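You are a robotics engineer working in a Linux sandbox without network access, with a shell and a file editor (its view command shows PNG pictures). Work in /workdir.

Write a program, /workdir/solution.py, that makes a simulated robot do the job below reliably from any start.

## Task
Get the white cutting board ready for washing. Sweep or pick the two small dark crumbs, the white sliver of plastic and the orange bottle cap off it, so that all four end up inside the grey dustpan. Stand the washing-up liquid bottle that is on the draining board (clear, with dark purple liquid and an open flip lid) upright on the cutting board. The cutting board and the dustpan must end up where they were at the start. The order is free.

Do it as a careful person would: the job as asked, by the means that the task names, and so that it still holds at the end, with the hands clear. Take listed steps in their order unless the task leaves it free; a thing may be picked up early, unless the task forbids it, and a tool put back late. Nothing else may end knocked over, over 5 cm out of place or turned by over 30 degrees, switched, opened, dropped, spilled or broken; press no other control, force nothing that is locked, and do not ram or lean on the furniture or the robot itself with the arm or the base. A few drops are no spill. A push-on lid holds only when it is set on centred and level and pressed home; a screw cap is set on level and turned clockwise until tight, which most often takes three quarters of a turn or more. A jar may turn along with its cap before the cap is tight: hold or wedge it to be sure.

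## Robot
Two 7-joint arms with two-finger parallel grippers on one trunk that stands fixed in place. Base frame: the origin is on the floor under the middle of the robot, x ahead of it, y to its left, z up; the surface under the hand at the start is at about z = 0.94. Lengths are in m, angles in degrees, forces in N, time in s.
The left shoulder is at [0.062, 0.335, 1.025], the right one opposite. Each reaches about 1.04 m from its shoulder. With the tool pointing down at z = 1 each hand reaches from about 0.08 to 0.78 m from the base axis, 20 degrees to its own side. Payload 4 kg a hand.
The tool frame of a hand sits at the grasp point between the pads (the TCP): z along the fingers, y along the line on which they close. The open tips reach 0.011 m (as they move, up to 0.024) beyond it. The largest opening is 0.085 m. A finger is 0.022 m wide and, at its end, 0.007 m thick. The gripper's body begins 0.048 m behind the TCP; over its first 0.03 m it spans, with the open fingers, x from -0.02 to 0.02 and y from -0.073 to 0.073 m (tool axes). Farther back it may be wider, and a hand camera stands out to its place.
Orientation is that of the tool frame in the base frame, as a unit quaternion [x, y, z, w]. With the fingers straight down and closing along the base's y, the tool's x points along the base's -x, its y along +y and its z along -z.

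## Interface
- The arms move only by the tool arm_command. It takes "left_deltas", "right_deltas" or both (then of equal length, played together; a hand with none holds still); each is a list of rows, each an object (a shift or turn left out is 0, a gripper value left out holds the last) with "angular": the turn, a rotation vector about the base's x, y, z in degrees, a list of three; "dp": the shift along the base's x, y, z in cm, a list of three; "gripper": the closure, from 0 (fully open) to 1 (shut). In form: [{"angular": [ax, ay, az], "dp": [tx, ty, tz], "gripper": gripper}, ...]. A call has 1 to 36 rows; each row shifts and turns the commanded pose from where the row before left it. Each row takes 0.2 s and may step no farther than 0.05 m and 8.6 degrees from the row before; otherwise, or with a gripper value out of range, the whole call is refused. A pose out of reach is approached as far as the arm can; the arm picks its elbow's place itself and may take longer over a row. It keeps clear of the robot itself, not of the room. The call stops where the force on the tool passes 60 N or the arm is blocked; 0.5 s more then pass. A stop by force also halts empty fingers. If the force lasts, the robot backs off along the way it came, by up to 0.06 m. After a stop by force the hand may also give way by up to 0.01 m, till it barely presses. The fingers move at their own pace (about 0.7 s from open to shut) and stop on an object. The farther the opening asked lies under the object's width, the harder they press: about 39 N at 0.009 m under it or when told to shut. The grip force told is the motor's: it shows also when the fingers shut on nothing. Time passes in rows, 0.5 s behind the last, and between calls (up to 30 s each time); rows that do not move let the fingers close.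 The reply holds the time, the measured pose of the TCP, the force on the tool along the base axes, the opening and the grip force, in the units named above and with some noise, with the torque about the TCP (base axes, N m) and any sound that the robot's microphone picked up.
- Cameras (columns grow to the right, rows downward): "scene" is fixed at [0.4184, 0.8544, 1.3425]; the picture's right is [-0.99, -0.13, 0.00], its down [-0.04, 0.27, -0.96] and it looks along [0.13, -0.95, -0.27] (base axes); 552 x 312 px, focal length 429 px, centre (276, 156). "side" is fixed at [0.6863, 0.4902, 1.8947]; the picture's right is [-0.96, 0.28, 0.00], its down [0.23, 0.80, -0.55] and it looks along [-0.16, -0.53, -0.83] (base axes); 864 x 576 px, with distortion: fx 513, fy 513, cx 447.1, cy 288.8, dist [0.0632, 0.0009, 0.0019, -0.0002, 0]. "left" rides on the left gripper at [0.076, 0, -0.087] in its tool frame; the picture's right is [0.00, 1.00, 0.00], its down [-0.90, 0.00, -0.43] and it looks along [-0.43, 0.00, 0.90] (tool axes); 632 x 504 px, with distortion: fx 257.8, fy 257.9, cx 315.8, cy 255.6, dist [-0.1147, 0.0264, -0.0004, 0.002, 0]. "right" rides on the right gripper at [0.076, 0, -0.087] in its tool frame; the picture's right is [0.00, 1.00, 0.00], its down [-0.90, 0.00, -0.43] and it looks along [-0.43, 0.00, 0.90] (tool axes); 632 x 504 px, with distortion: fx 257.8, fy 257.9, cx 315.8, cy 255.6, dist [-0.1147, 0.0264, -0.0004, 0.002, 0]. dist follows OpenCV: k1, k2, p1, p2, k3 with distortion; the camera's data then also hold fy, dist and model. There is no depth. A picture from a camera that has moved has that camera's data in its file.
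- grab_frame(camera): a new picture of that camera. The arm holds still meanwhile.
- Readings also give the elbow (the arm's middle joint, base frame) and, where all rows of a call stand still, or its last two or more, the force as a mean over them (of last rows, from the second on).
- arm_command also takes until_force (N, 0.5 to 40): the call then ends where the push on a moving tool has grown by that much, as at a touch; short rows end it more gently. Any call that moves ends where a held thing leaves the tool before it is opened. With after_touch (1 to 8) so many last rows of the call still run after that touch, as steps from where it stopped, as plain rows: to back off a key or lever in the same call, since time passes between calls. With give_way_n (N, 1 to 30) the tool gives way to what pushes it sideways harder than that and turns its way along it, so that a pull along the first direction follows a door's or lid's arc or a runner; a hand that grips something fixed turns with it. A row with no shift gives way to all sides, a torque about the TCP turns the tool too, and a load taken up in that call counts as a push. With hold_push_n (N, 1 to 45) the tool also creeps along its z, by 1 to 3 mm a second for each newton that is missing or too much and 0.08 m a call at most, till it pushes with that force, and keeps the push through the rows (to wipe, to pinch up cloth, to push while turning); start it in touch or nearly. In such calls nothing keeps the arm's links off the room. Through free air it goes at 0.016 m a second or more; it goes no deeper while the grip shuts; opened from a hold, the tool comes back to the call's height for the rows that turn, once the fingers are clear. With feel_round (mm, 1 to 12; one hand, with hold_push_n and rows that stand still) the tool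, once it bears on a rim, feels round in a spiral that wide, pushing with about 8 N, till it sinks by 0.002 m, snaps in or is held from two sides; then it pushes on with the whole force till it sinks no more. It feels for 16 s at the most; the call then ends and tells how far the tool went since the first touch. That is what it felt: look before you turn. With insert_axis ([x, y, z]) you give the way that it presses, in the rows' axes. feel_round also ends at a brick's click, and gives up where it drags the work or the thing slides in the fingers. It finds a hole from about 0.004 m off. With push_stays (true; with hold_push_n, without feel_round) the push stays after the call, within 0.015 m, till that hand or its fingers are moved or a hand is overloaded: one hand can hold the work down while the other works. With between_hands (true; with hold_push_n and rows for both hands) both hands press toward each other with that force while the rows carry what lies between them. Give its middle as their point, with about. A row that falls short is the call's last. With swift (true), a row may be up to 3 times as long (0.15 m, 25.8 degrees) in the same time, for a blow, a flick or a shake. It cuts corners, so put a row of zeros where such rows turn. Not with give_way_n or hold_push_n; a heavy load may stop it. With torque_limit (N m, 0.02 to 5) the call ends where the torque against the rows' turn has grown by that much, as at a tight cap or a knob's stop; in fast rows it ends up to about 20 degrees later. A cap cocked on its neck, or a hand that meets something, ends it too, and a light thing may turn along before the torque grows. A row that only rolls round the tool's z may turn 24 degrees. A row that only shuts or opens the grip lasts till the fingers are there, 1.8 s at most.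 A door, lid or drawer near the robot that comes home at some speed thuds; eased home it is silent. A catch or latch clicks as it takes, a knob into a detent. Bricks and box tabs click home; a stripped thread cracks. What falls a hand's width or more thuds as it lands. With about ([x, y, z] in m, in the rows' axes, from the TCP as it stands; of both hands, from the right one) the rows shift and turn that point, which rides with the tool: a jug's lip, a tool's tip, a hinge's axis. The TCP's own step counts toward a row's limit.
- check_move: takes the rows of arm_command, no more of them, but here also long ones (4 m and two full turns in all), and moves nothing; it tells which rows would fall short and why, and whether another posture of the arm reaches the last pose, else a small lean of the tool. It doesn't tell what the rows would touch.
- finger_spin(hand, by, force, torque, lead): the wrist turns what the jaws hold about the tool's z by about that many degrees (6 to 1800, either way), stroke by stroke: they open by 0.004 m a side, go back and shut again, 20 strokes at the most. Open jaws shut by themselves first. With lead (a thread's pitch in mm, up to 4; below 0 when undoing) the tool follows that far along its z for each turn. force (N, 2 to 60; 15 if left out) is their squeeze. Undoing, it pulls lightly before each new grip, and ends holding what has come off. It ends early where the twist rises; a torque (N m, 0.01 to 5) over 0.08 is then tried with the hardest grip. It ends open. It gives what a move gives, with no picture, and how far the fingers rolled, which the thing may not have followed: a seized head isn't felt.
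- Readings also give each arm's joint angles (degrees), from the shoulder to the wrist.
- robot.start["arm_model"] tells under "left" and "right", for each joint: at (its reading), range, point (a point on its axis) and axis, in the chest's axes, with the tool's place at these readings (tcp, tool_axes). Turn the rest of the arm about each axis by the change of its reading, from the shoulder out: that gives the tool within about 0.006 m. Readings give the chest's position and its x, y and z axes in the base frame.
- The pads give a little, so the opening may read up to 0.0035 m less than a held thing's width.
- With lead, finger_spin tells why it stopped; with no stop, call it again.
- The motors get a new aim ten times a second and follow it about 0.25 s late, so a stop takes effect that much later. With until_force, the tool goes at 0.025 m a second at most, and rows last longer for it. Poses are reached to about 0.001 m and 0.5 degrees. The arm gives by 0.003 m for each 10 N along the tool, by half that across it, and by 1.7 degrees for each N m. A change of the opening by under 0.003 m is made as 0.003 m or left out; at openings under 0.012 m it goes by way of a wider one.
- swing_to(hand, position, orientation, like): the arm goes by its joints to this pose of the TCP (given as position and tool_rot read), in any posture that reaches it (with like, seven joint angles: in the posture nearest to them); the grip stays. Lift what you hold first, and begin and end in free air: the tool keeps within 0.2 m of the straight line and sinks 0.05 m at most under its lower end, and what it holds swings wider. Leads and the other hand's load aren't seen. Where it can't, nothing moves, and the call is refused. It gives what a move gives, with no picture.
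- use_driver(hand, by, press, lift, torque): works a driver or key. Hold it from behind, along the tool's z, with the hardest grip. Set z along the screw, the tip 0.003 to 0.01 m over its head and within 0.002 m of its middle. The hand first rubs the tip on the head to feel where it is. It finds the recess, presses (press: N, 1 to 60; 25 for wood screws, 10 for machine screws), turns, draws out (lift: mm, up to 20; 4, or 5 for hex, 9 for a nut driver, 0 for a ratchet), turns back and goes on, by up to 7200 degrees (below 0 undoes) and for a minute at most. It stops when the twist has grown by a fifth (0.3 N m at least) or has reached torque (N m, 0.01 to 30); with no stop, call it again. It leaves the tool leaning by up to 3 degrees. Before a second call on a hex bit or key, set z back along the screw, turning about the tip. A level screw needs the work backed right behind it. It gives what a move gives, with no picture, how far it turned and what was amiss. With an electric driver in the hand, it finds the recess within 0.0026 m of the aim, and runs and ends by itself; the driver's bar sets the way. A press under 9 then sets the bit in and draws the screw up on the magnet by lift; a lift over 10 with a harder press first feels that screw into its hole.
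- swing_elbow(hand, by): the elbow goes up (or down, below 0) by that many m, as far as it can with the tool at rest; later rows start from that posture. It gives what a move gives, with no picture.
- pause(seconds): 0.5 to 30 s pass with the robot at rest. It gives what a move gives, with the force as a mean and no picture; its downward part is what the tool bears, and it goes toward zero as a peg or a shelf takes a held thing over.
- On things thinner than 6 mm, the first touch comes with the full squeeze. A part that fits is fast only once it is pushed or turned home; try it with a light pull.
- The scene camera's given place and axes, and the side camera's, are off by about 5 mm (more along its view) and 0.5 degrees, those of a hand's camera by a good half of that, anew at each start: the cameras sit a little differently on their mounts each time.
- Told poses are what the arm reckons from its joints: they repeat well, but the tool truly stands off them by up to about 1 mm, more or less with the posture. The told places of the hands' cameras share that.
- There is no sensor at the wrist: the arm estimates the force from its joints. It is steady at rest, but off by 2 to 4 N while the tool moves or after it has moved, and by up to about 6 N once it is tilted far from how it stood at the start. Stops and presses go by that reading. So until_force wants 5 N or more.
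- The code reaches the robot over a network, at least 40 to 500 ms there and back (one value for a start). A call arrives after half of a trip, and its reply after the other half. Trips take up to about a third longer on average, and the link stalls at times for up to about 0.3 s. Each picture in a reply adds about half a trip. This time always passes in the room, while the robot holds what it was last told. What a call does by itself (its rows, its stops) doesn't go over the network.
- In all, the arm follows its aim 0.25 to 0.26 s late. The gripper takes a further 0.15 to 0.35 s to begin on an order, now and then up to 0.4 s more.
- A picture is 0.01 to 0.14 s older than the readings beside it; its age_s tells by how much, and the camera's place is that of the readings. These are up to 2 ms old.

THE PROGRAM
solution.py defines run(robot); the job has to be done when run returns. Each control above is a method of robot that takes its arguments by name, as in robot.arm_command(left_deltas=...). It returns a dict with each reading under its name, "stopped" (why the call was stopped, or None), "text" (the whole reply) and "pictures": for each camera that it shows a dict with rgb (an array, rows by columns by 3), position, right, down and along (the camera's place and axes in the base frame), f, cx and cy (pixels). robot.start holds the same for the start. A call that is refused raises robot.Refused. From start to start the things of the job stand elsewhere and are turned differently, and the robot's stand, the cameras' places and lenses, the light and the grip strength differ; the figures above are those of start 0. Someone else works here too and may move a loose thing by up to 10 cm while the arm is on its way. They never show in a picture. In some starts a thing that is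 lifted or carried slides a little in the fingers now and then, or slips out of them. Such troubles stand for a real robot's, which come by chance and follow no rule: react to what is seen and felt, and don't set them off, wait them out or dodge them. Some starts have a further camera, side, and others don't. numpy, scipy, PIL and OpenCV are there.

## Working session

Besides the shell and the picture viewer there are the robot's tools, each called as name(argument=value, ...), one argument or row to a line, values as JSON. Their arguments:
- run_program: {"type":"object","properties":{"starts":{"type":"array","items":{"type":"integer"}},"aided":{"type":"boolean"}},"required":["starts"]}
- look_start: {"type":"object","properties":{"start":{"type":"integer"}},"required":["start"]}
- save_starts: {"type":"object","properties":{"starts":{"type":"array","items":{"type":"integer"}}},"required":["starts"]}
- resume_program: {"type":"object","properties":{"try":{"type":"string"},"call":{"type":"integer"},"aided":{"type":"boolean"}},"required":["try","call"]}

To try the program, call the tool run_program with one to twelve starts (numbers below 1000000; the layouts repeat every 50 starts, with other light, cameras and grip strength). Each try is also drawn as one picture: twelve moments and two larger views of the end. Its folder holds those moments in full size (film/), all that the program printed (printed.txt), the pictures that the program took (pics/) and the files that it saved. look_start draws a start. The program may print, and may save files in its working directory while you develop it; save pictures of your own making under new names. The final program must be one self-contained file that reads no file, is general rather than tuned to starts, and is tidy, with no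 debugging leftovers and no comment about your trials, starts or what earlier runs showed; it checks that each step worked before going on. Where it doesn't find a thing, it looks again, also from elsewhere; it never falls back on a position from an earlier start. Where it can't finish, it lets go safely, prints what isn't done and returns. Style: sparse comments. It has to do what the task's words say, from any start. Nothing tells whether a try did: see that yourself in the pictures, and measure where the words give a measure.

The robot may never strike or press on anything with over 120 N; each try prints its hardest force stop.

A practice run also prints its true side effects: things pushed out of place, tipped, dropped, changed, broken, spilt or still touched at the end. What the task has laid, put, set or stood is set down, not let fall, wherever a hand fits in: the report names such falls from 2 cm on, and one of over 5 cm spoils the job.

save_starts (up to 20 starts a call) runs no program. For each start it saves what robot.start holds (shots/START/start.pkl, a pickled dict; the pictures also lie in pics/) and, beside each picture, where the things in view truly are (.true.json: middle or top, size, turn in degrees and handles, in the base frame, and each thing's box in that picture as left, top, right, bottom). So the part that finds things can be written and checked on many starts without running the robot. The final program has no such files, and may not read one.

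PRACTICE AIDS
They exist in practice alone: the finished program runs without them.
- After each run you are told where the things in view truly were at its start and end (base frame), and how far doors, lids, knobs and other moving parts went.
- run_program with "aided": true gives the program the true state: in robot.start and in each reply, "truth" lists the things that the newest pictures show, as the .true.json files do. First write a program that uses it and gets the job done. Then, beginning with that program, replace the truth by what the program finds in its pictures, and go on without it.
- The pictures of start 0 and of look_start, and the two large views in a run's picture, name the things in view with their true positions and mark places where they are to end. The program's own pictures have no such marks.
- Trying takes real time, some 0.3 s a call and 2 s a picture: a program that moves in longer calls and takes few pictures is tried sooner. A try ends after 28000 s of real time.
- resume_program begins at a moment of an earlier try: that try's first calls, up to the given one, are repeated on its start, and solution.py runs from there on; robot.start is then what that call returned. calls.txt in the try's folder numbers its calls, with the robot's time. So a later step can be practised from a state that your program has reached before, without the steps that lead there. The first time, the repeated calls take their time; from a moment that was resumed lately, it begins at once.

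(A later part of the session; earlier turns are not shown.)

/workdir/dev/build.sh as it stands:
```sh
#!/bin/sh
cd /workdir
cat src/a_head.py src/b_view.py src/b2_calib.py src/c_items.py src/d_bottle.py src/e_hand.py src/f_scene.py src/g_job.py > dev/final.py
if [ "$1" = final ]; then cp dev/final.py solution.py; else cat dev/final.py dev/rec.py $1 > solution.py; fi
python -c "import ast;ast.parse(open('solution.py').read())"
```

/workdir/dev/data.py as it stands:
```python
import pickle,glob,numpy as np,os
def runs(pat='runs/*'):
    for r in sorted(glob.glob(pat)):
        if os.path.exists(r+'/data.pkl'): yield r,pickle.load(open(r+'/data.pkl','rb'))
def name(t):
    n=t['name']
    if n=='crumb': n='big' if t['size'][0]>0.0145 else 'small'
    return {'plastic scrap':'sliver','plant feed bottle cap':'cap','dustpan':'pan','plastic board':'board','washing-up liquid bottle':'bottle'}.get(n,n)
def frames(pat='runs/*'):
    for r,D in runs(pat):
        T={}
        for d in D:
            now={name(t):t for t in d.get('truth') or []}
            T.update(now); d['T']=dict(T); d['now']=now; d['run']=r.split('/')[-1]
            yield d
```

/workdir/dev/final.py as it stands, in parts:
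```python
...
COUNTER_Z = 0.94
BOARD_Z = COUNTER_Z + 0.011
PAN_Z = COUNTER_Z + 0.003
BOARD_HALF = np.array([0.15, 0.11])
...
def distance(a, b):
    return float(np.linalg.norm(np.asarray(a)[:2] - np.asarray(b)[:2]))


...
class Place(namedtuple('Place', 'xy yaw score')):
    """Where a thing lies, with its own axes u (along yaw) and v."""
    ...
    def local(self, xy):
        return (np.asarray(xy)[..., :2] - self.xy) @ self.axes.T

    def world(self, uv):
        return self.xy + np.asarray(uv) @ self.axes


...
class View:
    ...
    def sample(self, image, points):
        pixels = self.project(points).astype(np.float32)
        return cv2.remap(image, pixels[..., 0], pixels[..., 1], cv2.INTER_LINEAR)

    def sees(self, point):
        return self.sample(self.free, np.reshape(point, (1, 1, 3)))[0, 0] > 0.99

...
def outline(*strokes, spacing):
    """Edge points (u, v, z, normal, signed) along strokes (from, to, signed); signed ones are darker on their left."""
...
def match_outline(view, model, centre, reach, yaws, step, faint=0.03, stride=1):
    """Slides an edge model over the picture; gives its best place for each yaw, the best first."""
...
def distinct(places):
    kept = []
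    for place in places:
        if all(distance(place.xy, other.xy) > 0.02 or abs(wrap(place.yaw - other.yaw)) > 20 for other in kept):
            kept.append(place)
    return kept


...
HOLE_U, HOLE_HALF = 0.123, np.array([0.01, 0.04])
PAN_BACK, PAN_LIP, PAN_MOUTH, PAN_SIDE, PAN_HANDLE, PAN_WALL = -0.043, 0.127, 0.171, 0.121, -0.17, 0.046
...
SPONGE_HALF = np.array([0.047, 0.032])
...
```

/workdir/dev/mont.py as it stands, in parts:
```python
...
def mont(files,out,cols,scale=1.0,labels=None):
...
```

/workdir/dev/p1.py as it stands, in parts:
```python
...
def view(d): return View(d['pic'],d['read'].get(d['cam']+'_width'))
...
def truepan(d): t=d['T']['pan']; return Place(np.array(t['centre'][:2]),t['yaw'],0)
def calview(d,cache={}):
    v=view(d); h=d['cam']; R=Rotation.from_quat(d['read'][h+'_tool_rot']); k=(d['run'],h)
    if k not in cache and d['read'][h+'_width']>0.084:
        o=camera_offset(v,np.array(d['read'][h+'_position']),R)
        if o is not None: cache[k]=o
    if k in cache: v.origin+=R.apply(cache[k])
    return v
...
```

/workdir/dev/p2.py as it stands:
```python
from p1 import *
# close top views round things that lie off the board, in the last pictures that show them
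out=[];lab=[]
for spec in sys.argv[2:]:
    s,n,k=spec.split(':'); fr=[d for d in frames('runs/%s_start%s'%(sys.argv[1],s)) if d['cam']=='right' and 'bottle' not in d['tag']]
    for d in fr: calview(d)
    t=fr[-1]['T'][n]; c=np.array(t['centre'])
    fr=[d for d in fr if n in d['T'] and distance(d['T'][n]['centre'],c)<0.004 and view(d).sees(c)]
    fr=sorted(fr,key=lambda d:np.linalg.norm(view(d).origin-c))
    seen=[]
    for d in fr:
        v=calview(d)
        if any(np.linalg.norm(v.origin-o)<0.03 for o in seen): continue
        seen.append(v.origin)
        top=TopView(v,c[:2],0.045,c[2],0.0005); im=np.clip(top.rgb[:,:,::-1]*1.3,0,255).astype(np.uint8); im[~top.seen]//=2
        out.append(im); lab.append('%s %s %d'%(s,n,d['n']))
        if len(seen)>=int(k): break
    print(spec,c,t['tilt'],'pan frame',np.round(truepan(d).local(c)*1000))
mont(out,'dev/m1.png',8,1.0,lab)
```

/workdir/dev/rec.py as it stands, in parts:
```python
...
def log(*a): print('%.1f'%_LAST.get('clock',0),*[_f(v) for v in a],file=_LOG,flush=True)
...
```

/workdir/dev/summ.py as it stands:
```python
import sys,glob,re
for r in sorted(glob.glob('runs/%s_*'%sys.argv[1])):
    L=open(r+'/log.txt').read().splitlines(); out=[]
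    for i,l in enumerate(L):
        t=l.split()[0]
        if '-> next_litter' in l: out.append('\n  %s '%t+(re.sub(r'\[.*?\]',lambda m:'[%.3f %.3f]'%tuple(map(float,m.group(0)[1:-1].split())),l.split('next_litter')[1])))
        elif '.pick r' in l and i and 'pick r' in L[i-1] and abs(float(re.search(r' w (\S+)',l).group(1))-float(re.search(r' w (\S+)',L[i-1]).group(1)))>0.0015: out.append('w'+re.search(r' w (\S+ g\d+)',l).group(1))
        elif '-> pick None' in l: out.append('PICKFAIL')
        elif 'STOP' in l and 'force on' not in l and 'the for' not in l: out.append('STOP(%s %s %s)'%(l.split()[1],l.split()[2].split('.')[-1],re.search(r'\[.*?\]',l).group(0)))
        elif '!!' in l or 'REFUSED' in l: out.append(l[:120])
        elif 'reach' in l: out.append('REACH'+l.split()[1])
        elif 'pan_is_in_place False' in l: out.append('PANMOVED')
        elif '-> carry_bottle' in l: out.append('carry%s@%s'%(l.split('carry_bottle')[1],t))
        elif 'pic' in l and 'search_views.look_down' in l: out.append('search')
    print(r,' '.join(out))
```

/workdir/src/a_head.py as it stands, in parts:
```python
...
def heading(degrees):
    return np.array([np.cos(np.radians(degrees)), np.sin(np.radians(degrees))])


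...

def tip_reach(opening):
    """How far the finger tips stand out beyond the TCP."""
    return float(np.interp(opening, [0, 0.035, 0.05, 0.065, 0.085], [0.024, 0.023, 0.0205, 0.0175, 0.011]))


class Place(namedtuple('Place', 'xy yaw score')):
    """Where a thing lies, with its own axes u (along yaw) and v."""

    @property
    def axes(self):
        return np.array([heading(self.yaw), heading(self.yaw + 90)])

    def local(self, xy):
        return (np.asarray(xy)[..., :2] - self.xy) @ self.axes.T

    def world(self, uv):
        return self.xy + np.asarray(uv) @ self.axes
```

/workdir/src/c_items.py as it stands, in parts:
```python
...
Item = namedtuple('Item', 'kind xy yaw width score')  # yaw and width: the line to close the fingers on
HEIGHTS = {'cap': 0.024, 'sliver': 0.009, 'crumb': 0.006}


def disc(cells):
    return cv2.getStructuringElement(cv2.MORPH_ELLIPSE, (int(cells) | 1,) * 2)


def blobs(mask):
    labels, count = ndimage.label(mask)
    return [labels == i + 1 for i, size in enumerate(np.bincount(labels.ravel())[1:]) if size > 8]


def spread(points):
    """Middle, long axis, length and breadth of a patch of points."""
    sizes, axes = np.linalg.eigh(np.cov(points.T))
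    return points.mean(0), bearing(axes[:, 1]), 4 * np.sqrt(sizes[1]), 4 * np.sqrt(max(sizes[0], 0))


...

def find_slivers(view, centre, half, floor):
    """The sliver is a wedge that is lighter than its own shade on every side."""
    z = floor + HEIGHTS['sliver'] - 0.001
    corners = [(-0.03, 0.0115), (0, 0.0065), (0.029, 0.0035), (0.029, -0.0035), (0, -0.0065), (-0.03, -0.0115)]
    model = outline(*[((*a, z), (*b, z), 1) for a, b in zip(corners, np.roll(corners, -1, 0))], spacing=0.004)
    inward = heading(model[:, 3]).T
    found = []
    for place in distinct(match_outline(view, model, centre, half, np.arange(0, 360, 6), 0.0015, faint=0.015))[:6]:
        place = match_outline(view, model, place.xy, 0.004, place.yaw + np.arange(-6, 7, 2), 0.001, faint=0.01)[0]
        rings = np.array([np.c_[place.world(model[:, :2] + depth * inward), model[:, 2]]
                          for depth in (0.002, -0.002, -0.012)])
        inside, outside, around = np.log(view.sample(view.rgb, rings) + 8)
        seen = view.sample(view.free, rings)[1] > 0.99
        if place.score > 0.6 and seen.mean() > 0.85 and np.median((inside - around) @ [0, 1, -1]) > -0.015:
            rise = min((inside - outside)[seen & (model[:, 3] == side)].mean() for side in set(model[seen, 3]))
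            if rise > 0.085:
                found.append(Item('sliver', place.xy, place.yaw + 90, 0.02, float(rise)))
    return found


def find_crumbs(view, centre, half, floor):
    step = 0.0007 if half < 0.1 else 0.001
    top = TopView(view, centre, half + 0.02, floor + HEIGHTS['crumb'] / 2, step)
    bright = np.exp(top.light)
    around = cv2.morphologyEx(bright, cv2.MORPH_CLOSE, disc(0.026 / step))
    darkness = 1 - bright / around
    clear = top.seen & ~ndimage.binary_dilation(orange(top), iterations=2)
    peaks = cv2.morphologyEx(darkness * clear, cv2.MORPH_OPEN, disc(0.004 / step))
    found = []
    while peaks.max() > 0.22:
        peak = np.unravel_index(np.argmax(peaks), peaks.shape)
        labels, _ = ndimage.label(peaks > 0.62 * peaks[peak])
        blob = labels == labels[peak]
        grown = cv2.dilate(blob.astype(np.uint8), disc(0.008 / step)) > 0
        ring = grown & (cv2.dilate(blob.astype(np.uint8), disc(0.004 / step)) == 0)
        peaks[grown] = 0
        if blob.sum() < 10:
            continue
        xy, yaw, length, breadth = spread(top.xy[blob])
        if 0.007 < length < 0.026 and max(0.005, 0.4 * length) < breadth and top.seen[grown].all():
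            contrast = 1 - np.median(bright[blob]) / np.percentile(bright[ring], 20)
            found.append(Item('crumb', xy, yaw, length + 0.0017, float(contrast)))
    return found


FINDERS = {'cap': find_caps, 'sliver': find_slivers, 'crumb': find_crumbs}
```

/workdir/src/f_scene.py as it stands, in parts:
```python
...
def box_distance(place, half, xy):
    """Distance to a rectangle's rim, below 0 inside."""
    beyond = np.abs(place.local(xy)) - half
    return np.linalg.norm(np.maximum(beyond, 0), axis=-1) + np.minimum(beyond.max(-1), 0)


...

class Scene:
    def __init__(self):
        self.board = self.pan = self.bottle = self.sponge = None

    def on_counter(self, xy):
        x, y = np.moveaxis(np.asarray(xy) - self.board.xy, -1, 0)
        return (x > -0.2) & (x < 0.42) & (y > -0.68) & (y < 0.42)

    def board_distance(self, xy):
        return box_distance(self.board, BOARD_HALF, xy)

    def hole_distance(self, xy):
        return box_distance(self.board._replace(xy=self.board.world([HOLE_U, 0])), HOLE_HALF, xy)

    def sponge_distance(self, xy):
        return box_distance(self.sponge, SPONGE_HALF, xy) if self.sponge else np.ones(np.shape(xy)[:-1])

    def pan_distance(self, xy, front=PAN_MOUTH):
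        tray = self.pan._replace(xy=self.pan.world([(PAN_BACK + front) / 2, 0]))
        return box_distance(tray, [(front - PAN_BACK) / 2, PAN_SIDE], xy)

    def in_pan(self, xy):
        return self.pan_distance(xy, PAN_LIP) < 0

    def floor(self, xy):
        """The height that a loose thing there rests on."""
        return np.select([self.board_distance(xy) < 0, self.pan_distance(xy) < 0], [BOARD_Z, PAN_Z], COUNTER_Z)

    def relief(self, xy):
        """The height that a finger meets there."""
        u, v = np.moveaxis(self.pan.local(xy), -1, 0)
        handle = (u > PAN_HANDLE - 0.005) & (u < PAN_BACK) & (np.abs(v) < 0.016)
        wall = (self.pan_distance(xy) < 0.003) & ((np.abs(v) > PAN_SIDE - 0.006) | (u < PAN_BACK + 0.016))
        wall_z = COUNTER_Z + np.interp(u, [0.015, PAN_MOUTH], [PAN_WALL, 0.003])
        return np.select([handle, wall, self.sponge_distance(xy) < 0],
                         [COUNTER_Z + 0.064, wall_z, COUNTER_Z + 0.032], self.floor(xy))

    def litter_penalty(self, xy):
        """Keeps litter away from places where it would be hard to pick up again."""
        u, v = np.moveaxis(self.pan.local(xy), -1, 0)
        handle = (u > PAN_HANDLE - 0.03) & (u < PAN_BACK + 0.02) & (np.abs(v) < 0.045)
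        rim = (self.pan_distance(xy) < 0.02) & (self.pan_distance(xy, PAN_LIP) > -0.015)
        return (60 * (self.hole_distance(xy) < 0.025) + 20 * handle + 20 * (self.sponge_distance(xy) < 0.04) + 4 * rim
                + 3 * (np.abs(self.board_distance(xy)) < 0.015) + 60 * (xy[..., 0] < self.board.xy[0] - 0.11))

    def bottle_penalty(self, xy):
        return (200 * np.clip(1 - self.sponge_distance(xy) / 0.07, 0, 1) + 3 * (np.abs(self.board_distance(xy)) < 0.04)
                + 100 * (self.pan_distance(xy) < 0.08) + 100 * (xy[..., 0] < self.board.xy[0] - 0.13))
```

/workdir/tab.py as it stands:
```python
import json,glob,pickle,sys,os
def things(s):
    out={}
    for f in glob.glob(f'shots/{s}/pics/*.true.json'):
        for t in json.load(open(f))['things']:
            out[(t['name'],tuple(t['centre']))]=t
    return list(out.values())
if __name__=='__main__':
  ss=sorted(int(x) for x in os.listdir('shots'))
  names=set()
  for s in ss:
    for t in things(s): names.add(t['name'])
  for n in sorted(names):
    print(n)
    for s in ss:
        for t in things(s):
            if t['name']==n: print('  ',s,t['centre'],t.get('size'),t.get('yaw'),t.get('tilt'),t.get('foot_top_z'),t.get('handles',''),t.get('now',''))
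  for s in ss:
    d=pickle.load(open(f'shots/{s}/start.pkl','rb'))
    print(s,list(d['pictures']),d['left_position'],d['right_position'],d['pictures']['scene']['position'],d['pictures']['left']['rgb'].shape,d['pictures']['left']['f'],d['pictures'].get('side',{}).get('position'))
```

```bash
cd /workdir && cat > dev/p3.py <<'E'
from p1 import *
out=[];lab=[]
for run,names in (('012_start50',('big','small')),('012_start53',('big','small'))):
    fr=[d for d in frames('runs/'+run) if d['cam']=='right' and 'bottle' not in d['tag']]
    for d in fr: calview(d)
    last=fr[-1]; P=truepan(last)
    print(run,{n:np.round(P.local(last['T'][n]['centre'])*1000) for n in names})
    k=0
    for d in fr:
        if d['tag'].startswith('look_into_pan') and all(distance(d['T'][n]['centre'],last['T'][n]['centre'])<0.003 for n in names):
            v=calview(d)
            u,w=np.mgrid[0.095:0.19:0.0007,-0.135:0.135:0.0007]
            pts=np.dstack([P.world(np.dstack([u,w])),np.full(u.shape,PAN_Z+0.002)])
            im=v.sample(cv2.GaussianBlur(v.rgb,(0,0),0.8),pts)
            L=np.log(im+8); m=np.median(L[60:100,40:-40],axis=(0,1))
            out.append(np.clip(110+(L-m)*170,0,255).astype(np.uint8)[:,:,::-1]); lab.append('%s %d'%(run,d['n'])); k+=1
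            print(np.exp(m)-8)
            if k==3: break
mont(out,'dev/m1.png',3,1.2,lab)
E
python dev/p3.py; grep -n "held thing\|truth \(big\|small\)" runs/011_start2/log.txt | cut -c1-130 | sed 's/ J .*//' | head -20
```

```text
012_start50 {'big': array([165.,  -6.]), 'small': array([161.,   5.])}
[48.01206  43.89748  40.313972]
[46.012985 41.943836 38.460876]
[46.128464 41.97648  38.345055]
012_start53 {'big': array([39., -3.]), 'small': array([122.,  59.])}
[51.115833 47.10364  42.942566]
[40.142944 36.827366 33.393826]
[47.56271 43.75995 39.82122]
98:94.2    truth big [0.5660 -0.2150 0.9430] 32.000 5
123:121.6    truth small [0.6610 -0.3660 0.9460] 14.000 31
149:145.1    truth big [0.6900 -0.3740 0.9810] 32.000 5
159:155.1    truth big [0.6910 -0.3750 0.9470] 32.000 5
```

View /workdir/dev/m1.png

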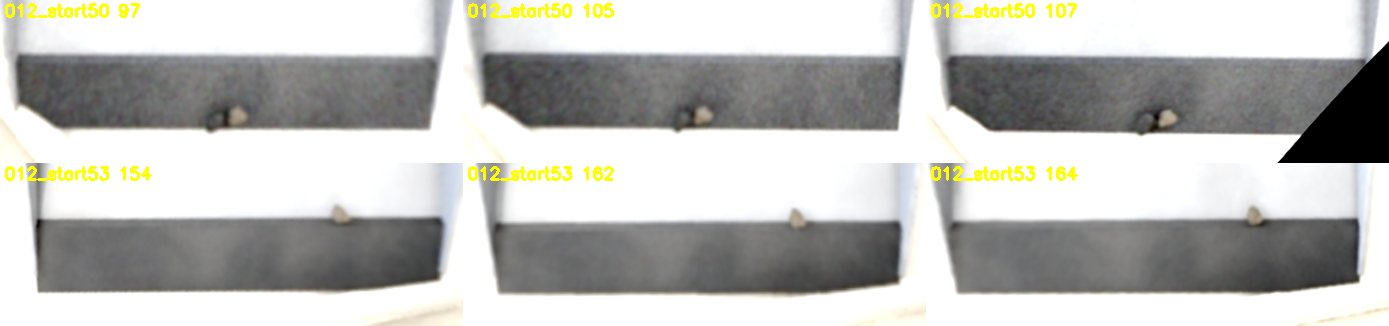

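```bash
cd /workdir && awk '$1>186 && $1<275' runs/012_start53/log.txt | grep "truth\|plan_grip\|\.pick r\|pick None\|litter_in" | cut -c1-170 | sed 's/ J .*\] STOP.*/ STOP/; s/ J .*//' ; python dev/p2.py 012 53:small:1 51:sliver:3 51:small:2 56:sliver:2 >/dev/null; grep "truth small" runs/012_start53/log.txt
```

```text
187.1   -> litter_in ((cap,[0.6867 -0.3846],None,0.042,1.000),(crumb,[0.6321 -0.3859],-170.091,0.016,0.543))
190.2   -> litter_in ((cap,[0.6857 -0.3882],None,0.042,1.000),(crumb,[0.6286 -0.3868],-174.813,0.016,0.540),(crumb,[0.4821 -0.3774],157.434,0.011,0.431))
190.2   -> plan_grip ([0.4793 -0.3838],-112.760,0.773)
192.9   -> litter_in ((crumb,[0.4786 -0.3755],139.375,0.012,0.390))
192.9   -> plan_grip ([0.4786 -0.3755],-130.553,0.355)
195.4 #115 clear_board.pick r [0.4783 -0.3748 0.9917] w 0.033 g0 F [-1.8, 0.3, -0.4]
199.1 #116 clear_board.pick r [0.4782 -0.3753 0.9668] w 0.033 g0 F [-1.6, 1.2, 0.2] STOP
201.1 #117 clear_board.pick r [0.4783 -0.3749 0.9681] w 0.006 g0 F [-0.2, 1.0, 2.1]
202.3 #118 clear_board.pick r [0.4785 -0.3746 1.0023] w 0.006 g0 F [-0.7, -0.9, -1.1]
202.3    truth sliver [0.4310 -0.3730 0.9440] -155.000 0
202.3   -> litter_in ((crumb,[0.4767 -0.3765],130.432,0.012,0.470))
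202.3   -> pick None
207.8   -> litter_in ((cap,[0.6871 -0.3838],None,0.042,1.000),(crumb,[0.6327 -0.3848],-167.759,0.017,0.554))
211.7   -> litter_in ()
215.8   -> litter_in ((sliver,[0.4354 -0.3746],116,0.020,0.428),(crumb,[0.6299 -0.3848],-168.591,0.017,0.534),(crumb,[0.4803 -0.3768],126.613,0.013,0.396))
215.8   -> plan_grip ([0.4354 -0.3746],-155.050,0.540)
221.9   -> litter_in ((sliver,[0.4309 -0.3731],116,0.020,0.407))
221.9   -> plan_grip ([0.4309 -0.3731],-154.892,0.529)
223.3 #129 clear_board.pick r [0.4316 -0.3727 0.9911] w 0.040 g0 F [-0.4, 0.6, -0.7]
227.2 #130 clear_board.pick r [0.4317 -0.3724 0.9631] w 0.040 g0 F [-2.8, 1.2, 0.4] STOP
229.1 #131 clear_board.pick r [0.4316 -0.3723 0.9648] w 0.019 g20 F [-1.3, 2.2, 3.7]
230.3 #132 clear_board.pick r [0.4314 -0.3727 1.0012] w 0.019 g20 F [-1.7, 1.3, -0.8]
232.7    truth sliver [0.5890 -0.3550 0.9820] -156.000 0
244.9    truth sliver [0.5880 -0.3550 0.9480] -156.000 0
244.9   -> litter_in ((cap,[0.6868 -0.3835],None,0.042,1.000),(sliver,[0.5936 -0.3564],114,0.020,0.504),(crumb,[0.6326 -0.3847],-166.629,0.016,0.551))
248.8   -> litter_in ()
252.2   -> litter_in ((cap,[0.6854 -0.3847],None,0.042,1.000),(sliver,[0.5934 -0.3559],114,0.020,0.587),(crumb,[0.6326 -0.3851],-172.316,0.017,0.553),(crumb,[0.4828 -0.37
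252.2   -> plan_grip ([0.4799 -0.3784],-148.647,0.694)
257.3   -> litter_in ((crumb,[0.4763 -0.3763],122.297,0.012,0.442))
257.3   -> plan_grip ([0.4763 -0.3763],-148.699,0.506)
258.5 #148 clear_board.pick r [0.4771 -0.3774 0.9926] w 0.033 g0 F [0.2, 1.6, -1.4]
262.5 #149 clear_board.pick r [0.4768 -0.3767 0.9639] w 0.033 g0 F [-1.5, 0.7, 0.2] STOP
263.9 #150 clear_board.pick r [0.4774 -0.3763 0.9673] w 0.008 g3 F [-1.3, 1.6, 5.5]
265.0 #151 clear_board.pick r [0.4772 -0.3771 0.9942] w 0.006 g1 F [-1.0, -0.7, -0.8] STOP
265.0   -> pick None
271.0    truth small [0.6740 -0.4740 0.9470] -66.000 32
271.0   -> litter_in ((cap,[0.6874 -0.3839],None,0.042,1.000),(sliver,[0.5936 -0.3569],114,0.020,0.478),(crumb,[0.6327 -0.3849],-166.795,0.017,0.550))
274.8   -> litter_in ()
131.3    truth small [0.4790 -0.3730 0.9420] -40.000 173
271.0    truth small [0.6740 -0.4740 0.9470] -66.000 32
```

```bash
cd /workdir && for r in 008 009 010 011; do python dev/summ.py $r | tr -d '\n' | sed 's/runs/\nruns/g' | sed -E 's/\[[^]]*\]//g; s/ +[0-9]+\.[0-9] +\(/ (/g; s/,,[^,]*,([0-9.]+),[0-9.]+\)/ \1)/g' | cut -c1-230; done; grep "#151" runs/012_start53/log.txt | sed 's/.*STOP//'; grep -h "^151" runs/012_start53/calls.txt | cut -c1-300; grep -il "broke" runs/*/printed.txt
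```

```text
runs/008_start11 
runs/008_start13 

runs/009_start17 

runs/010_start0 (cap 0.042) w0.041 g20 (sliver 0.020) w0.020 g25 (crumb 0.017) w0.016 g12 (crumb 0.012) w0.011 g12   131.7  None carry 0@190.5
runs/010_start3 (cap 0.042) w0.041 g21 (sliver 0.020) w0.020 g24 (crumb 0.017) w0.016 g12 (crumb 0.012) w0.011 g21 search search   141.4  None carry 0@198.8
runs/010_start5 (cap 0.042) w0.042 g21 (sliver 0.020) w0.019 g22 REACH#42 carry 0@126.0

runs/011_start14 (cap 0.042) w0.042 g40 (sliver 0.020) w0.019 g41 (crumb 0.017) w0.015 g19 (crumb 0.012) w0.011 g23   131.6  None carry 0@195.9
runs/011_start17 (cap 0.042) w0.042 g27 (sliver 0.020) w0.020 g34 (crumb 0.016) w0.016 g18 (crumb 0.012) w0.011 g15   143.6  None carry 0@205.4
runs/011_start2 (cap 0.042) w0.042 g19 (sliver 0.020) w0.019 g21 (crumb 0.017) w0.016 g10 STOP(#53 stow ) (crumb 0.013) w0.011 g18 STOP(#65 stow ) search search (crumb 0.018) w0.016 g12   159.4  None carry 0@211.9
runs/011_start29 (cap 0.042) w0.042 g21 (sliver 0.020) w0.019 g21 (crumb 0.017) w0.016 g12 (crumb 0.012) w0.011 g11   140.6  None carry 0@197.8
runs/011_start5 (cap 0.042) w0.042 g21 (sliver 0.020) w0.019 g22 (crumb 0.016) w0.016 g13 (crumb 0.012) w0.011 g10   132.3  None carry 0@190.1
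runs/011_start7 (cap 0.042) w0.043 g26 (sliver 0.020) w0.020 g23 (crumb 0.017) w0.016 g13 (crumb 0.011) w0.011 g16   125.6  None carry 0@177.0
 stopped in row 3 (right hand): the held thing
151 265.0 s arm_commandTraceback (most recent call last):
  File "/workdir/dev/summ.py", line 9, in <module>
    elif 'STOP' in l and 'force on' not in l and 'the for' not in l: out.append('STOP(%s %s %s)'%(l.split()[1],l.split()[2].split('.')[-1],re.search(r'\[.*?\]',l).group(0)))
                                                                                                                                           ^^^^^^^^^^^^^^^^^^^^^^^^^^^^^
AttributeError: 'NoneType' object has no attribute 'group'
Traceback (most recent call last):
  File "/workdir/dev/summ.py", line 9, in <module>
    elif 'STOP' in l and 'force on' not in l and 'the for' not in l: out.append('STOP(%s %s %s)'%(l.split()[1],l.split()[2].split('.')[-1],re.search(r'\[.*?\]',l).group(0)))
                                                                                                                                           ^^^^^^^^^^^^^^^^^^^^^^^^^^^^^
AttributeError: 'NoneType' object has no attribute 'group'
```

View /workdir/dev/m1.png

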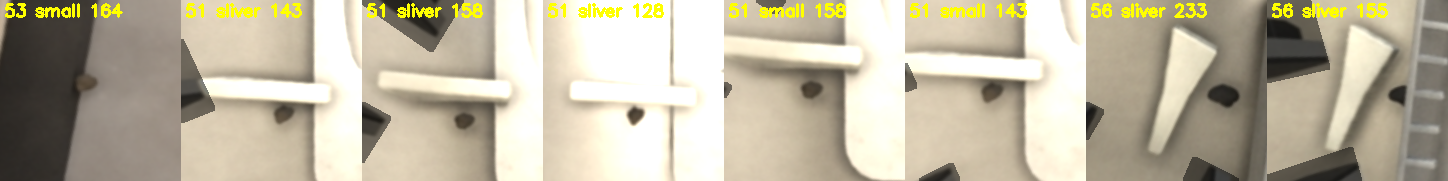

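```bash
cd /workdir && cp -r src dev/src_v1 && python - <<'E'
import re
p='src/a_head.py'; s=open(p).read()
a=s.index('def tip_reach'); b=s.index('class Place'); s=s[:a]+s[b:]; open(p,'w').write(s)

p='src/c_items.py'; s=open(p).read()
a=s.index('def find_slivers'); b=s.index('def find_crumbs')
s=s[:a]+'''def sliver_model(edge, z):
    corners = [(u, v, z) for u, v in edge] + [(u, -v, z) for u, v in edge[::-1]]
    return outline(*[(a, b, 1) for a, b in zip(corners, np.roll(corners, -1, 0))], spacing=0.004)


def find_slivers(view, centre, half, floor):
    """The sliver is lighter than its own shade on every side: a wedge where it lies flat, a bar on its side."""
    wedge = sliver_model([(-0.03, 0.0115), (0, 0.0065), (0.029, 0.0035)], floor + 0.008)
    bar = sliver_model([(-0.03, 0.0048), (0.03, 0.0048)], floor + 0.014)
    found = []
    for model, width, turns, least in ((wedge, 0.02, 360, 0.085), (bar, 0.012, 180, 0.12)):
        inward = heading(model[:, 3]).T
        for place in distinct(match_outline(view, model, centre, half, np.arange(0, turns, 6), 0.0015, 0.015))[:6]:
            place = match_outline(view, model, place.xy, 0.004, place.yaw + np.arange(-6, 7, 2), 0.001, 0.01)[0]
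            rings = np.array([np.c_[place.world(model[:, :2] + depth * inward), model[:, 2]]
                              for depth in (0.002, -0.002, -0.012)])
            inside, outside, around = np.log(view.sample(view.rgb, rings) + 8)
            seen = view.sample(view.free, rings)[1] > 0.99
            if place.score > 0.6 and seen.mean() > 0.7 and np.median((inside - around) @ [0, 1, -1]) > -0.015:
                rise = min((inside - outside)[seen & (model[:, 3] == side)].mean() for side in set(model[seen, 3]))
                if rise > least:
                    found.append(Item('sliver', place.xy, place.yaw + 90, width, float(rise)))
        if found:
            break
    return found


'''+s[b:]
a=s.index('FINDERS =')
s=s[:a]+'''def find_crumbs_on_lip(view, pan):
    """The dustpan's lip is as dark as a crumb, but even along its length."""
    uv = np.moveaxis(np.mgrid[PAN_LIP - 0.02:PAN_MOUTH + 0.02:0.001, -PAN_SIDE:PAN_SIDE:0.001], 0, -1)
    points = np.dstack([pan.world(uv), np.full(uv.shape[:2], PAN_Z + 0.002)])
    log = cv2.GaussianBlur(np.log(view.sample(cv2.GaussianBlur(view.rgb, (0, 0), 0.8), points) + 8), (0, 0), 1)
    unevenness = np.abs(log - ndimage.median_filter(log, size=(1, 45, 1))).max(2)
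    seen = cv2.erode(view.sample(view.free, points), np.ones((9, 9))) > 0.99
    marks = cv2.morphologyEx((seen & (unevenness > 0.1)).astype(np.uint8), cv2.MORPH_OPEN, disc(3))
    found = []
    for blob in blobs(cv2.morphologyEx(marks, cv2.MORPH_CLOSE, disc(7))):
        (u, v), yaw, length, breadth = spread(uv[blob])
        on_lip = PAN_LIP - 0.01 < u < PAN_MOUTH + 0.008 and abs(v) < PAN_SIDE - 0.012
        if on_lip and 0.008 < length < 0.028 and breadth > 0.006:
            score = float(np.percentile(unevenness[blob], 80))
            found.append(Item('crumb', pan.world([u, v]), pan.yaw + yaw, 0.017, score))
    return found


'''+s[a:]
open(p,'w').write(s)
E
dev/build.sh; cat > dev/p4.py <<'E'
from p1 import *
from multiprocessing import Pool
F=[d for pat in ('runs/011*','runs/012*') for d in frames(pat) if d['cam']=='right' and 'bottle' not in d['tag'] and 'pan' in d['T']]
V=[calview(d) for d in F]
def lip(i):
    d=F[i]; v=V[i]; P=truepan(d); out=[]
    f=find_crumbs_on_lip(v,P)
    on=[n for n in('big','small') if n in d['now'] and 0.117<P.local(d['T'][n]['centre'])[0]<0.178 and abs(P.local(d['T'][n]['centre'])[1])<0.12 and d['T'][n]['centre'][2]<0.952 and v.sees(np.array(d['T'][n]['centre']))]
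    for n in on:
        g=[x for x in f if distance(x.xy,d['T'][n]['centre'])<0.012]
        out.append(('TP',d['run'][-2:],n,round(np.linalg.norm(v.origin-d['T'][n]['centre']),2),round(g[0].score,2) if g else None,round(1000*distance(g[0].xy,d['T'][n]['centre'])) if g else None))
    for x in f:
        near={n:distance(x.xy,d['T'][n]['centre']) for n in('big','small','cap','sliver') if n in d['T']}
        if min(near.get('big',1),near.get('small',1))>0.012: out.append(('FP',d['run'][-2:],d['n'],d['tag'][:9],round(x.score,2),*np.round(P.local(x.xy)*1000).astype(int).tolist(),min(near,key=near.get) if min(near.values())<0.05 else ''))
    return out
if __name__=='__main__':
    R=sum(Pool(8).map(lip,range(len(F))),[])
    print(len(F))
    tp=[r for r in R if r[0]=='TP']
    for k in sorted({r[1:3] for r in tp}): print(k,' '.join('%s:%s/%s'%r[3:] for r in sorted([r for r in tp if r[1:3]==k],key=lambda r:r[3]))[:400])
    fp=sorted([r for r in R if r[0]=='FP'],key=lambda r:-r[4]); print(len(fp),len([r for r in fp if not r[-1]]))
    for r in [r for r in fp if not r[-1]][:25]: print(*r[1:])
E
nproc; time python dev/p4.py
```

```text
2
543
('50', 'big') 0.22:None/None 0.22:None/None 0.27:None/None 0.27:None/None 0.28:None/None 0.28:None/None 0.29:0.19/3 0.29:None/None 0.29:None/None 0.29:None/None 0.29:None/None 0.34:None/None 0.34:None/None 0.38:None/None 0.38:None/None 0.42:None/None 0.43:None/None 0.44:None/None 0.6:None/None 0.6:None/None
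('50', 'small') 0.22:None/None 0.22:None/None 0.26:None/None 0.26:None/None 0.28:None/None 0.28:None/None 0.29:None/None 0.29:None/None 0.29:None/None 0.29:None/None 0.34:None/None 0.34:None/None 0.37:None/None 0.38:None/None 0.42:None/None 0.42:None/None 0.44:None/None 0.59:None/None 0.59:None/None
('53', 'small') 0.26:0.43/4 0.27:0.43/5 0.28:0.43/3 0.3:0.41/6 0.31:0.4/5 0.33:0.45/3 0.34:0.41/2 0.4:0.34/6 0.45:0.35/2 0.45:0.31/2 0.67:0.23/6
('54', 'big') 0.17:None/None 0.18:None/None 0.18:None/None 0.18:None/None 0.18:None/None 0.19:None/None 0.19:None/None 0.19:None/None 0.2:None/None 0.2:None/None 0.21:None/None 0.21:None/None 0.21:None/None 0.21:None/None 0.21:None/None 0.21:None/None 0.21:None/None 0.21:None/None 0.22:None/None 0.22:None/None 0.22:None/None 0.22:None/None 0.22:None/None 0.22:None/None 0.22:None/None 0.23:None/None 0.23:None/No
11 9
17 65 pick.look 0.24 117 90 
50 23 look_into 0.21 174 -95 
50 70 look_into 0.21 173 -95 
50 10 look_into 0.2 173 -95 
50 97 look_into 0.2 173 -95 
50 40 look_into 0.19 174 -94 
50 53 look_into 0.16 174 -97 
50 83 look_into 0.15 173 -97 
51 126 look_at_b 0.12 158 -16 
real	0m12.478s
user	0m15.302s
sys	0m3.938s
```

```bash
cd /workdir && python - <<'E'
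def sub(p,a,b,new):
    s=open(p).read(); i=s.index(a); j=s.index(b,i) if b else len(s); open(p,'w').write(s[:i]+new+s[j:])
sub('src/c_items.py','def find_crumbs_on_lip','FINDERS =','''def on_lip(pan, xy):
    u, v = pan.local(xy)
    return PAN_LIP - 0.018 < u < PAN_MOUTH + 0.008 and abs(v) < PAN_SIDE - 0.01


def find_crumbs_on_lip(view, pan):
    """The dustpan's lip is as dark as a crumb, but even along its length."""
    uv = np.moveaxis(np.mgrid[PAN_LIP - 0.035:PAN_MOUTH + 0.02:0.001, -PAN_SIDE:PAN_SIDE:0.001], 0, -1)
    points = np.dstack([pan.world(uv), np.full(uv.shape[:2], PAN_Z + 0.002)])
    log = cv2.GaussianBlur(np.log(view.sample(cv2.GaussianBlur(view.rgb, (0, 0), 0.8), points) + 8), (0, 0), 1)
    lighter = log - ndimage.median_filter(log, size=(1, 51, 1))
    uneven = np.maximum(-lighter, 0.45 * lighter).max(2)
    seen = cv2.erode(view.sample(view.free, points), np.ones((9, 9))) > 0.99
    marks = cv2.morphologyEx((seen & (uneven > 0.09)).astype(np.uint8), cv2.MORPH_OPEN, disc(3))
    found = []
    for blob in blobs(cv2.morphologyEx(marks, cv2.MORPH_CLOSE, disc(7))):
        middle, _, length, breadth = spread(uv[blob])
        if on_lip(pan, pan.world(middle)) and 0.008 < length < 0.036 and breadth > 0.006:
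            score = 0.2 + float(np.percentile(uneven[blob], 80))
            found.append(Item('crumb', pan.world(middle), pan.yaw + 90, 0.017, score))
    return found


''')
sub('src/f_scene.py','class Scene',None,'''class Scene:
    def __init__(self):
        self.board = self.pan = self.bottle = self.sponge = None

    def from_board(self, xy):
        return np.moveaxis(np.asarray(xy) - self.board.xy, -1, 0)

    def on_counter(self, xy):
        x, y = self.from_board(xy)
        return (x > -0.188) & (x < 0.37) & (y > -0.58) & (y < 0.42) & (x - y < 0.83)

    def beyond_walls(self, xy):
        x, y = self.from_board(xy)
        return (x > 0.385) | (y < -0.595)

    def board_distance(self, xy):
        return box_distance(self.board, BOARD_HALF - 0.015, xy) - 0.015

    def hole_distance(self, xy):
        return box_distance(self.board._replace(xy=self.board.world([HOLE_U, 0])), HOLE_HALF, xy)

    def sponge_distance(self, xy):
        return box_distance(self.sponge, SPONGE_HALF, xy) if self.sponge else np.ones(np.shape(xy)[:-1])

    def pan_distance(self, xy, front=PAN_MOUTH):
        tray = self.pan._replace(xy=self.pan.world([(PAN_BACK + front) / 2, 0]))
        return box_distance(tray, [(front - PAN_BACK) / 2, PAN_SIDE], xy)

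    def in_pan(self, item):
        return self.pan_distance(item.xy, PAN_LIP - (0.012 if item.kind == 'crumb' else 0.022)) < 0

    def floor(self, xy):
        """The height that a loose thing there rests on."""
        return np.select([self.board_distance(xy) < 0, self.pan_distance(xy) < 0], [BOARD_Z, PAN_Z], COUNTER_Z)

    def relief(self, xy, litter=()):
        """The height that a finger meets there."""
        u, v = np.moveaxis(self.pan.local(xy), -1, 0)
        handle = (u > PAN_HANDLE - 0.005) & (u < PAN_BACK) & (np.abs(v) < 0.016)
        wall = (self.pan_distance(xy) < 0.003) & ((np.abs(v) > PAN_SIDE - 0.006) | (u < PAN_BACK + 0.016))
        wall_z = COUNTER_Z + np.interp(u, [0.015, PAN_MOUTH], [PAN_WALL, 0.003])
        z = np.select([handle, wall, self.sponge_distance(xy) < 0],
                      [COUNTER_Z + 0.064, wall_z, COUNTER_Z + 0.032], self.floor(xy))
        for item in litter:
            covered = box_distance(Place(item.xy, item.yaw or 0, 0), HALF_SIZES[item.kind], xy) < 0.001
            z = np.maximum(z, covered * (self.floor(item.xy) + HEIGHTS[item.kind]))
        return z

    def litter_penalty(self, xy):
        """Keeps litter low, and away from places where it would be hard to pick up again."""
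        u, v = np.moveaxis(self.pan.local(xy), -1, 0)
        handle = (u > PAN_HANDLE - 0.03) & (u < PAN_BACK + 0.02) & (np.abs(v) < 0.045)
        wall = (self.pan_distance(xy) < 0.03) & ((np.abs(v) > PAN_SIDE - 0.03) | (u < PAN_BACK + 0.04))
        return (60 * (self.hole_distance(xy) < 0.025) + 20 * handle + 20 * (self.sponge_distance(xy) < 0.04)
                + wall * np.interp(u, [0.015, PAN_MOUTH], [6, 1]) + 3 * (np.abs(self.board_distance(xy)) < 0.015)
                + 60 * (self.from_board(xy)[0] < -0.11) + 200 * self.beyond_walls(xy + (0.13, -0.13)))

    def bottle_penalty(self, xy):
        return (200 * np.clip(1 - self.sponge_distance(xy) / 0.07, 0, 1) + 3 * (np.abs(self.board_distance(xy)) < 0.04)
                + 100 * (self.pan_distance(xy) < 0.08) + 100 * (self.from_board(xy)[0] < -0.13))


''')
s=open('src/c_items.py').read()
s=s.replace("HEIGHTS = {'cap': 0.024, 'sliver': 0.009, 'crumb': 0.006}\n","HEIGHTS = {'cap': 0.024, 'sliver': 0.009, 'crumb': 0.006}\nHALF_SIZES = {'cap': (0.02, 0.02), 'sliver': (0.011, 0.031), 'crumb': (0.008, 0.007)}\n")
open('src/c_items.py','w').write(s)
E
dev/build.sh; python dev/p4.py | cut -c1-300; python - <<'E'
import sys; sys.path.insert(0,'dev')
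from p1 import *
from tab import things
import numpy as np
for s in range(30):
    T={t['name']:t for t in things(s)}
    p=T['dustpan'];b=np.array(T['plastic board']['centre'][:2]); P=Place(np.array(p['centre'][:2]),p['yaw'],0)
    c=P.world([[0.04,0.05],[0.04,-0.05]])-b
    bo=np.array(T['washing-up liquid bottle']['centre'][:2])-b
    print(s,np.round([c[:,0].max(),c[:,1].min()],2),np.round(bo,2),end=' | ')
E
```

```text
543
('50', 'big') 0.22:0.4/2 0.22:0.42/5 0.27:0.42/4 0.27:0.4/5 0.28:0.4/5 0.28:0.42/3 0.29:0.39/3 0.29:0.43/2 0.29:0.4/3 0.29:0.42/3 0.29:0.38/3 0.34:None/None 0.34:0.45/3 0.38:None/None 0.38:0.48/1 0.42:0.41/4 0.43:0.53/2 0.44:0.58/1 0.6:None/None 0.6:None/None
('50', 'small') 0.22:0.4/10 0.22:0.42/7 0.26:0.42/8 0.26:0.4/7 0.28:0.4/7 0.28:0.42/9 0.29:0.43/10 0.29:0.4/10 0.29:0.42/9 0.29:0.38/9 0.34:None/None 0.34:0.45/9 0.37:0.48/11 0.38:None/None 0.42:0.41/10 0.42:None/None 0.44:None/None 0.59:None/None 0.59:None/None
('53', 'small') 0.26:0.63/4 0.27:0.65/4 0.28:0.59/5 0.3:0.63/5 0.31:0.62/4 0.33:0.64/2 0.34:0.54/4 0.4:0.53/6 0.45:0.55/2 0.45:0.51/2 0.67:0.34/8
('54', 'big') 0.17:None/None 0.18:None/None 0.18:None/None 0.18:None/None 0.18:None/None 0.19:None/None 0.19:None/None 0.19:None/None 0.2:None/None 0.2:None/None 0.21:None/None 0.21:None/None 0.21:None/None 0.21:None/None 0.21:None/None 0.21:None/None 0.21:None/None 0.21:None/None 0.22:None/None 0.2
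19 13
50 146 search_vi 0.41 171 -95 
51 143 pick.look 0.41 133 111 
50 8 find_pan. 0.4 171 -95 
50 10 look_into 0.4 173 -95 
50 23 look_into 0.4 175 -93 
50 40 look_into 0.39 175 -93 
50 70 look_into 0.39 174 -94 
50 97 look_into 0.39 174 -94 
50 118 look_into 0.38 173 -95 
50 53 look_into 0.37 174 -94 
14 54 stow.pan_ 0.33 172 22 
50 101 search_vi 0.33 176 -97 
51 72 pick.look 0.32 111 70 
0 [ 0.16 -0.44] [0.31 0.28] | 1 [ 0.04 -0.45] [0.17 0.17] | 2 [ 0.2  -0.46] [0.19 0.17] | 3 [ 0.23 -0.42] [0.19 0.26] | 4 [ 0.2  -0.39] [0.3  0.21] | 5 [ 0.23 -0.37] [-0.12  0.29] | 6 [ 0.09 -0.31] [0.13 0.22] | 7 [ 0.08 -0.35] [0.26 0.2 ] | 8 [ 0.2  -0.38] [0.08 0.3 ] | 9 [ 0.17 -0.37] [0.29 0.12] | 10 [ 0.22 -0.38] [0.15 0.26] | 11 [ 0.14 -0.39] [0.25 0.19] | 12 [ 0.21 -0.43] [0.1  0.21] | 13 [ 0.15 -0.46] [0.23 0.24] | 14 [ 0.02 -0.35] [0.35 0.19] | 15 [ 0.17 -0.43] [0.16 0.27] | 16 [ 0.08 -0.38] [0.19 0.22] | 17 [ 0.04 -0.49] [0.21 0.26] | 18 [ 0.21 -0.45] [0.32 0.16] | 19 [ 0.17 -0.43] [-0.04  0.22] | 20 [ 0.2  -0.45] [0.3  0.23] | 21 [ 0.18 -0.47] [-0.06  0.29] | 22 [ 0.1  -0.31] [0.17 0.12] | 23 [ 0.12 -0.43] [0.16 0.17] | 24 [ 0.02 -0.47] [0.2  0.29] | 25 [ 0.09 -0.45] [0.19 0.31] | 26 [ 0.22 -0.41] [0.27 0.31] | 27 [ 0.16 -0.43] [0.29 0.14] | 28 [ 0.21 -0.38] [0.33 0.19] | 29 [ 0.17 -0.43] [0.3  0.12] | 
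```

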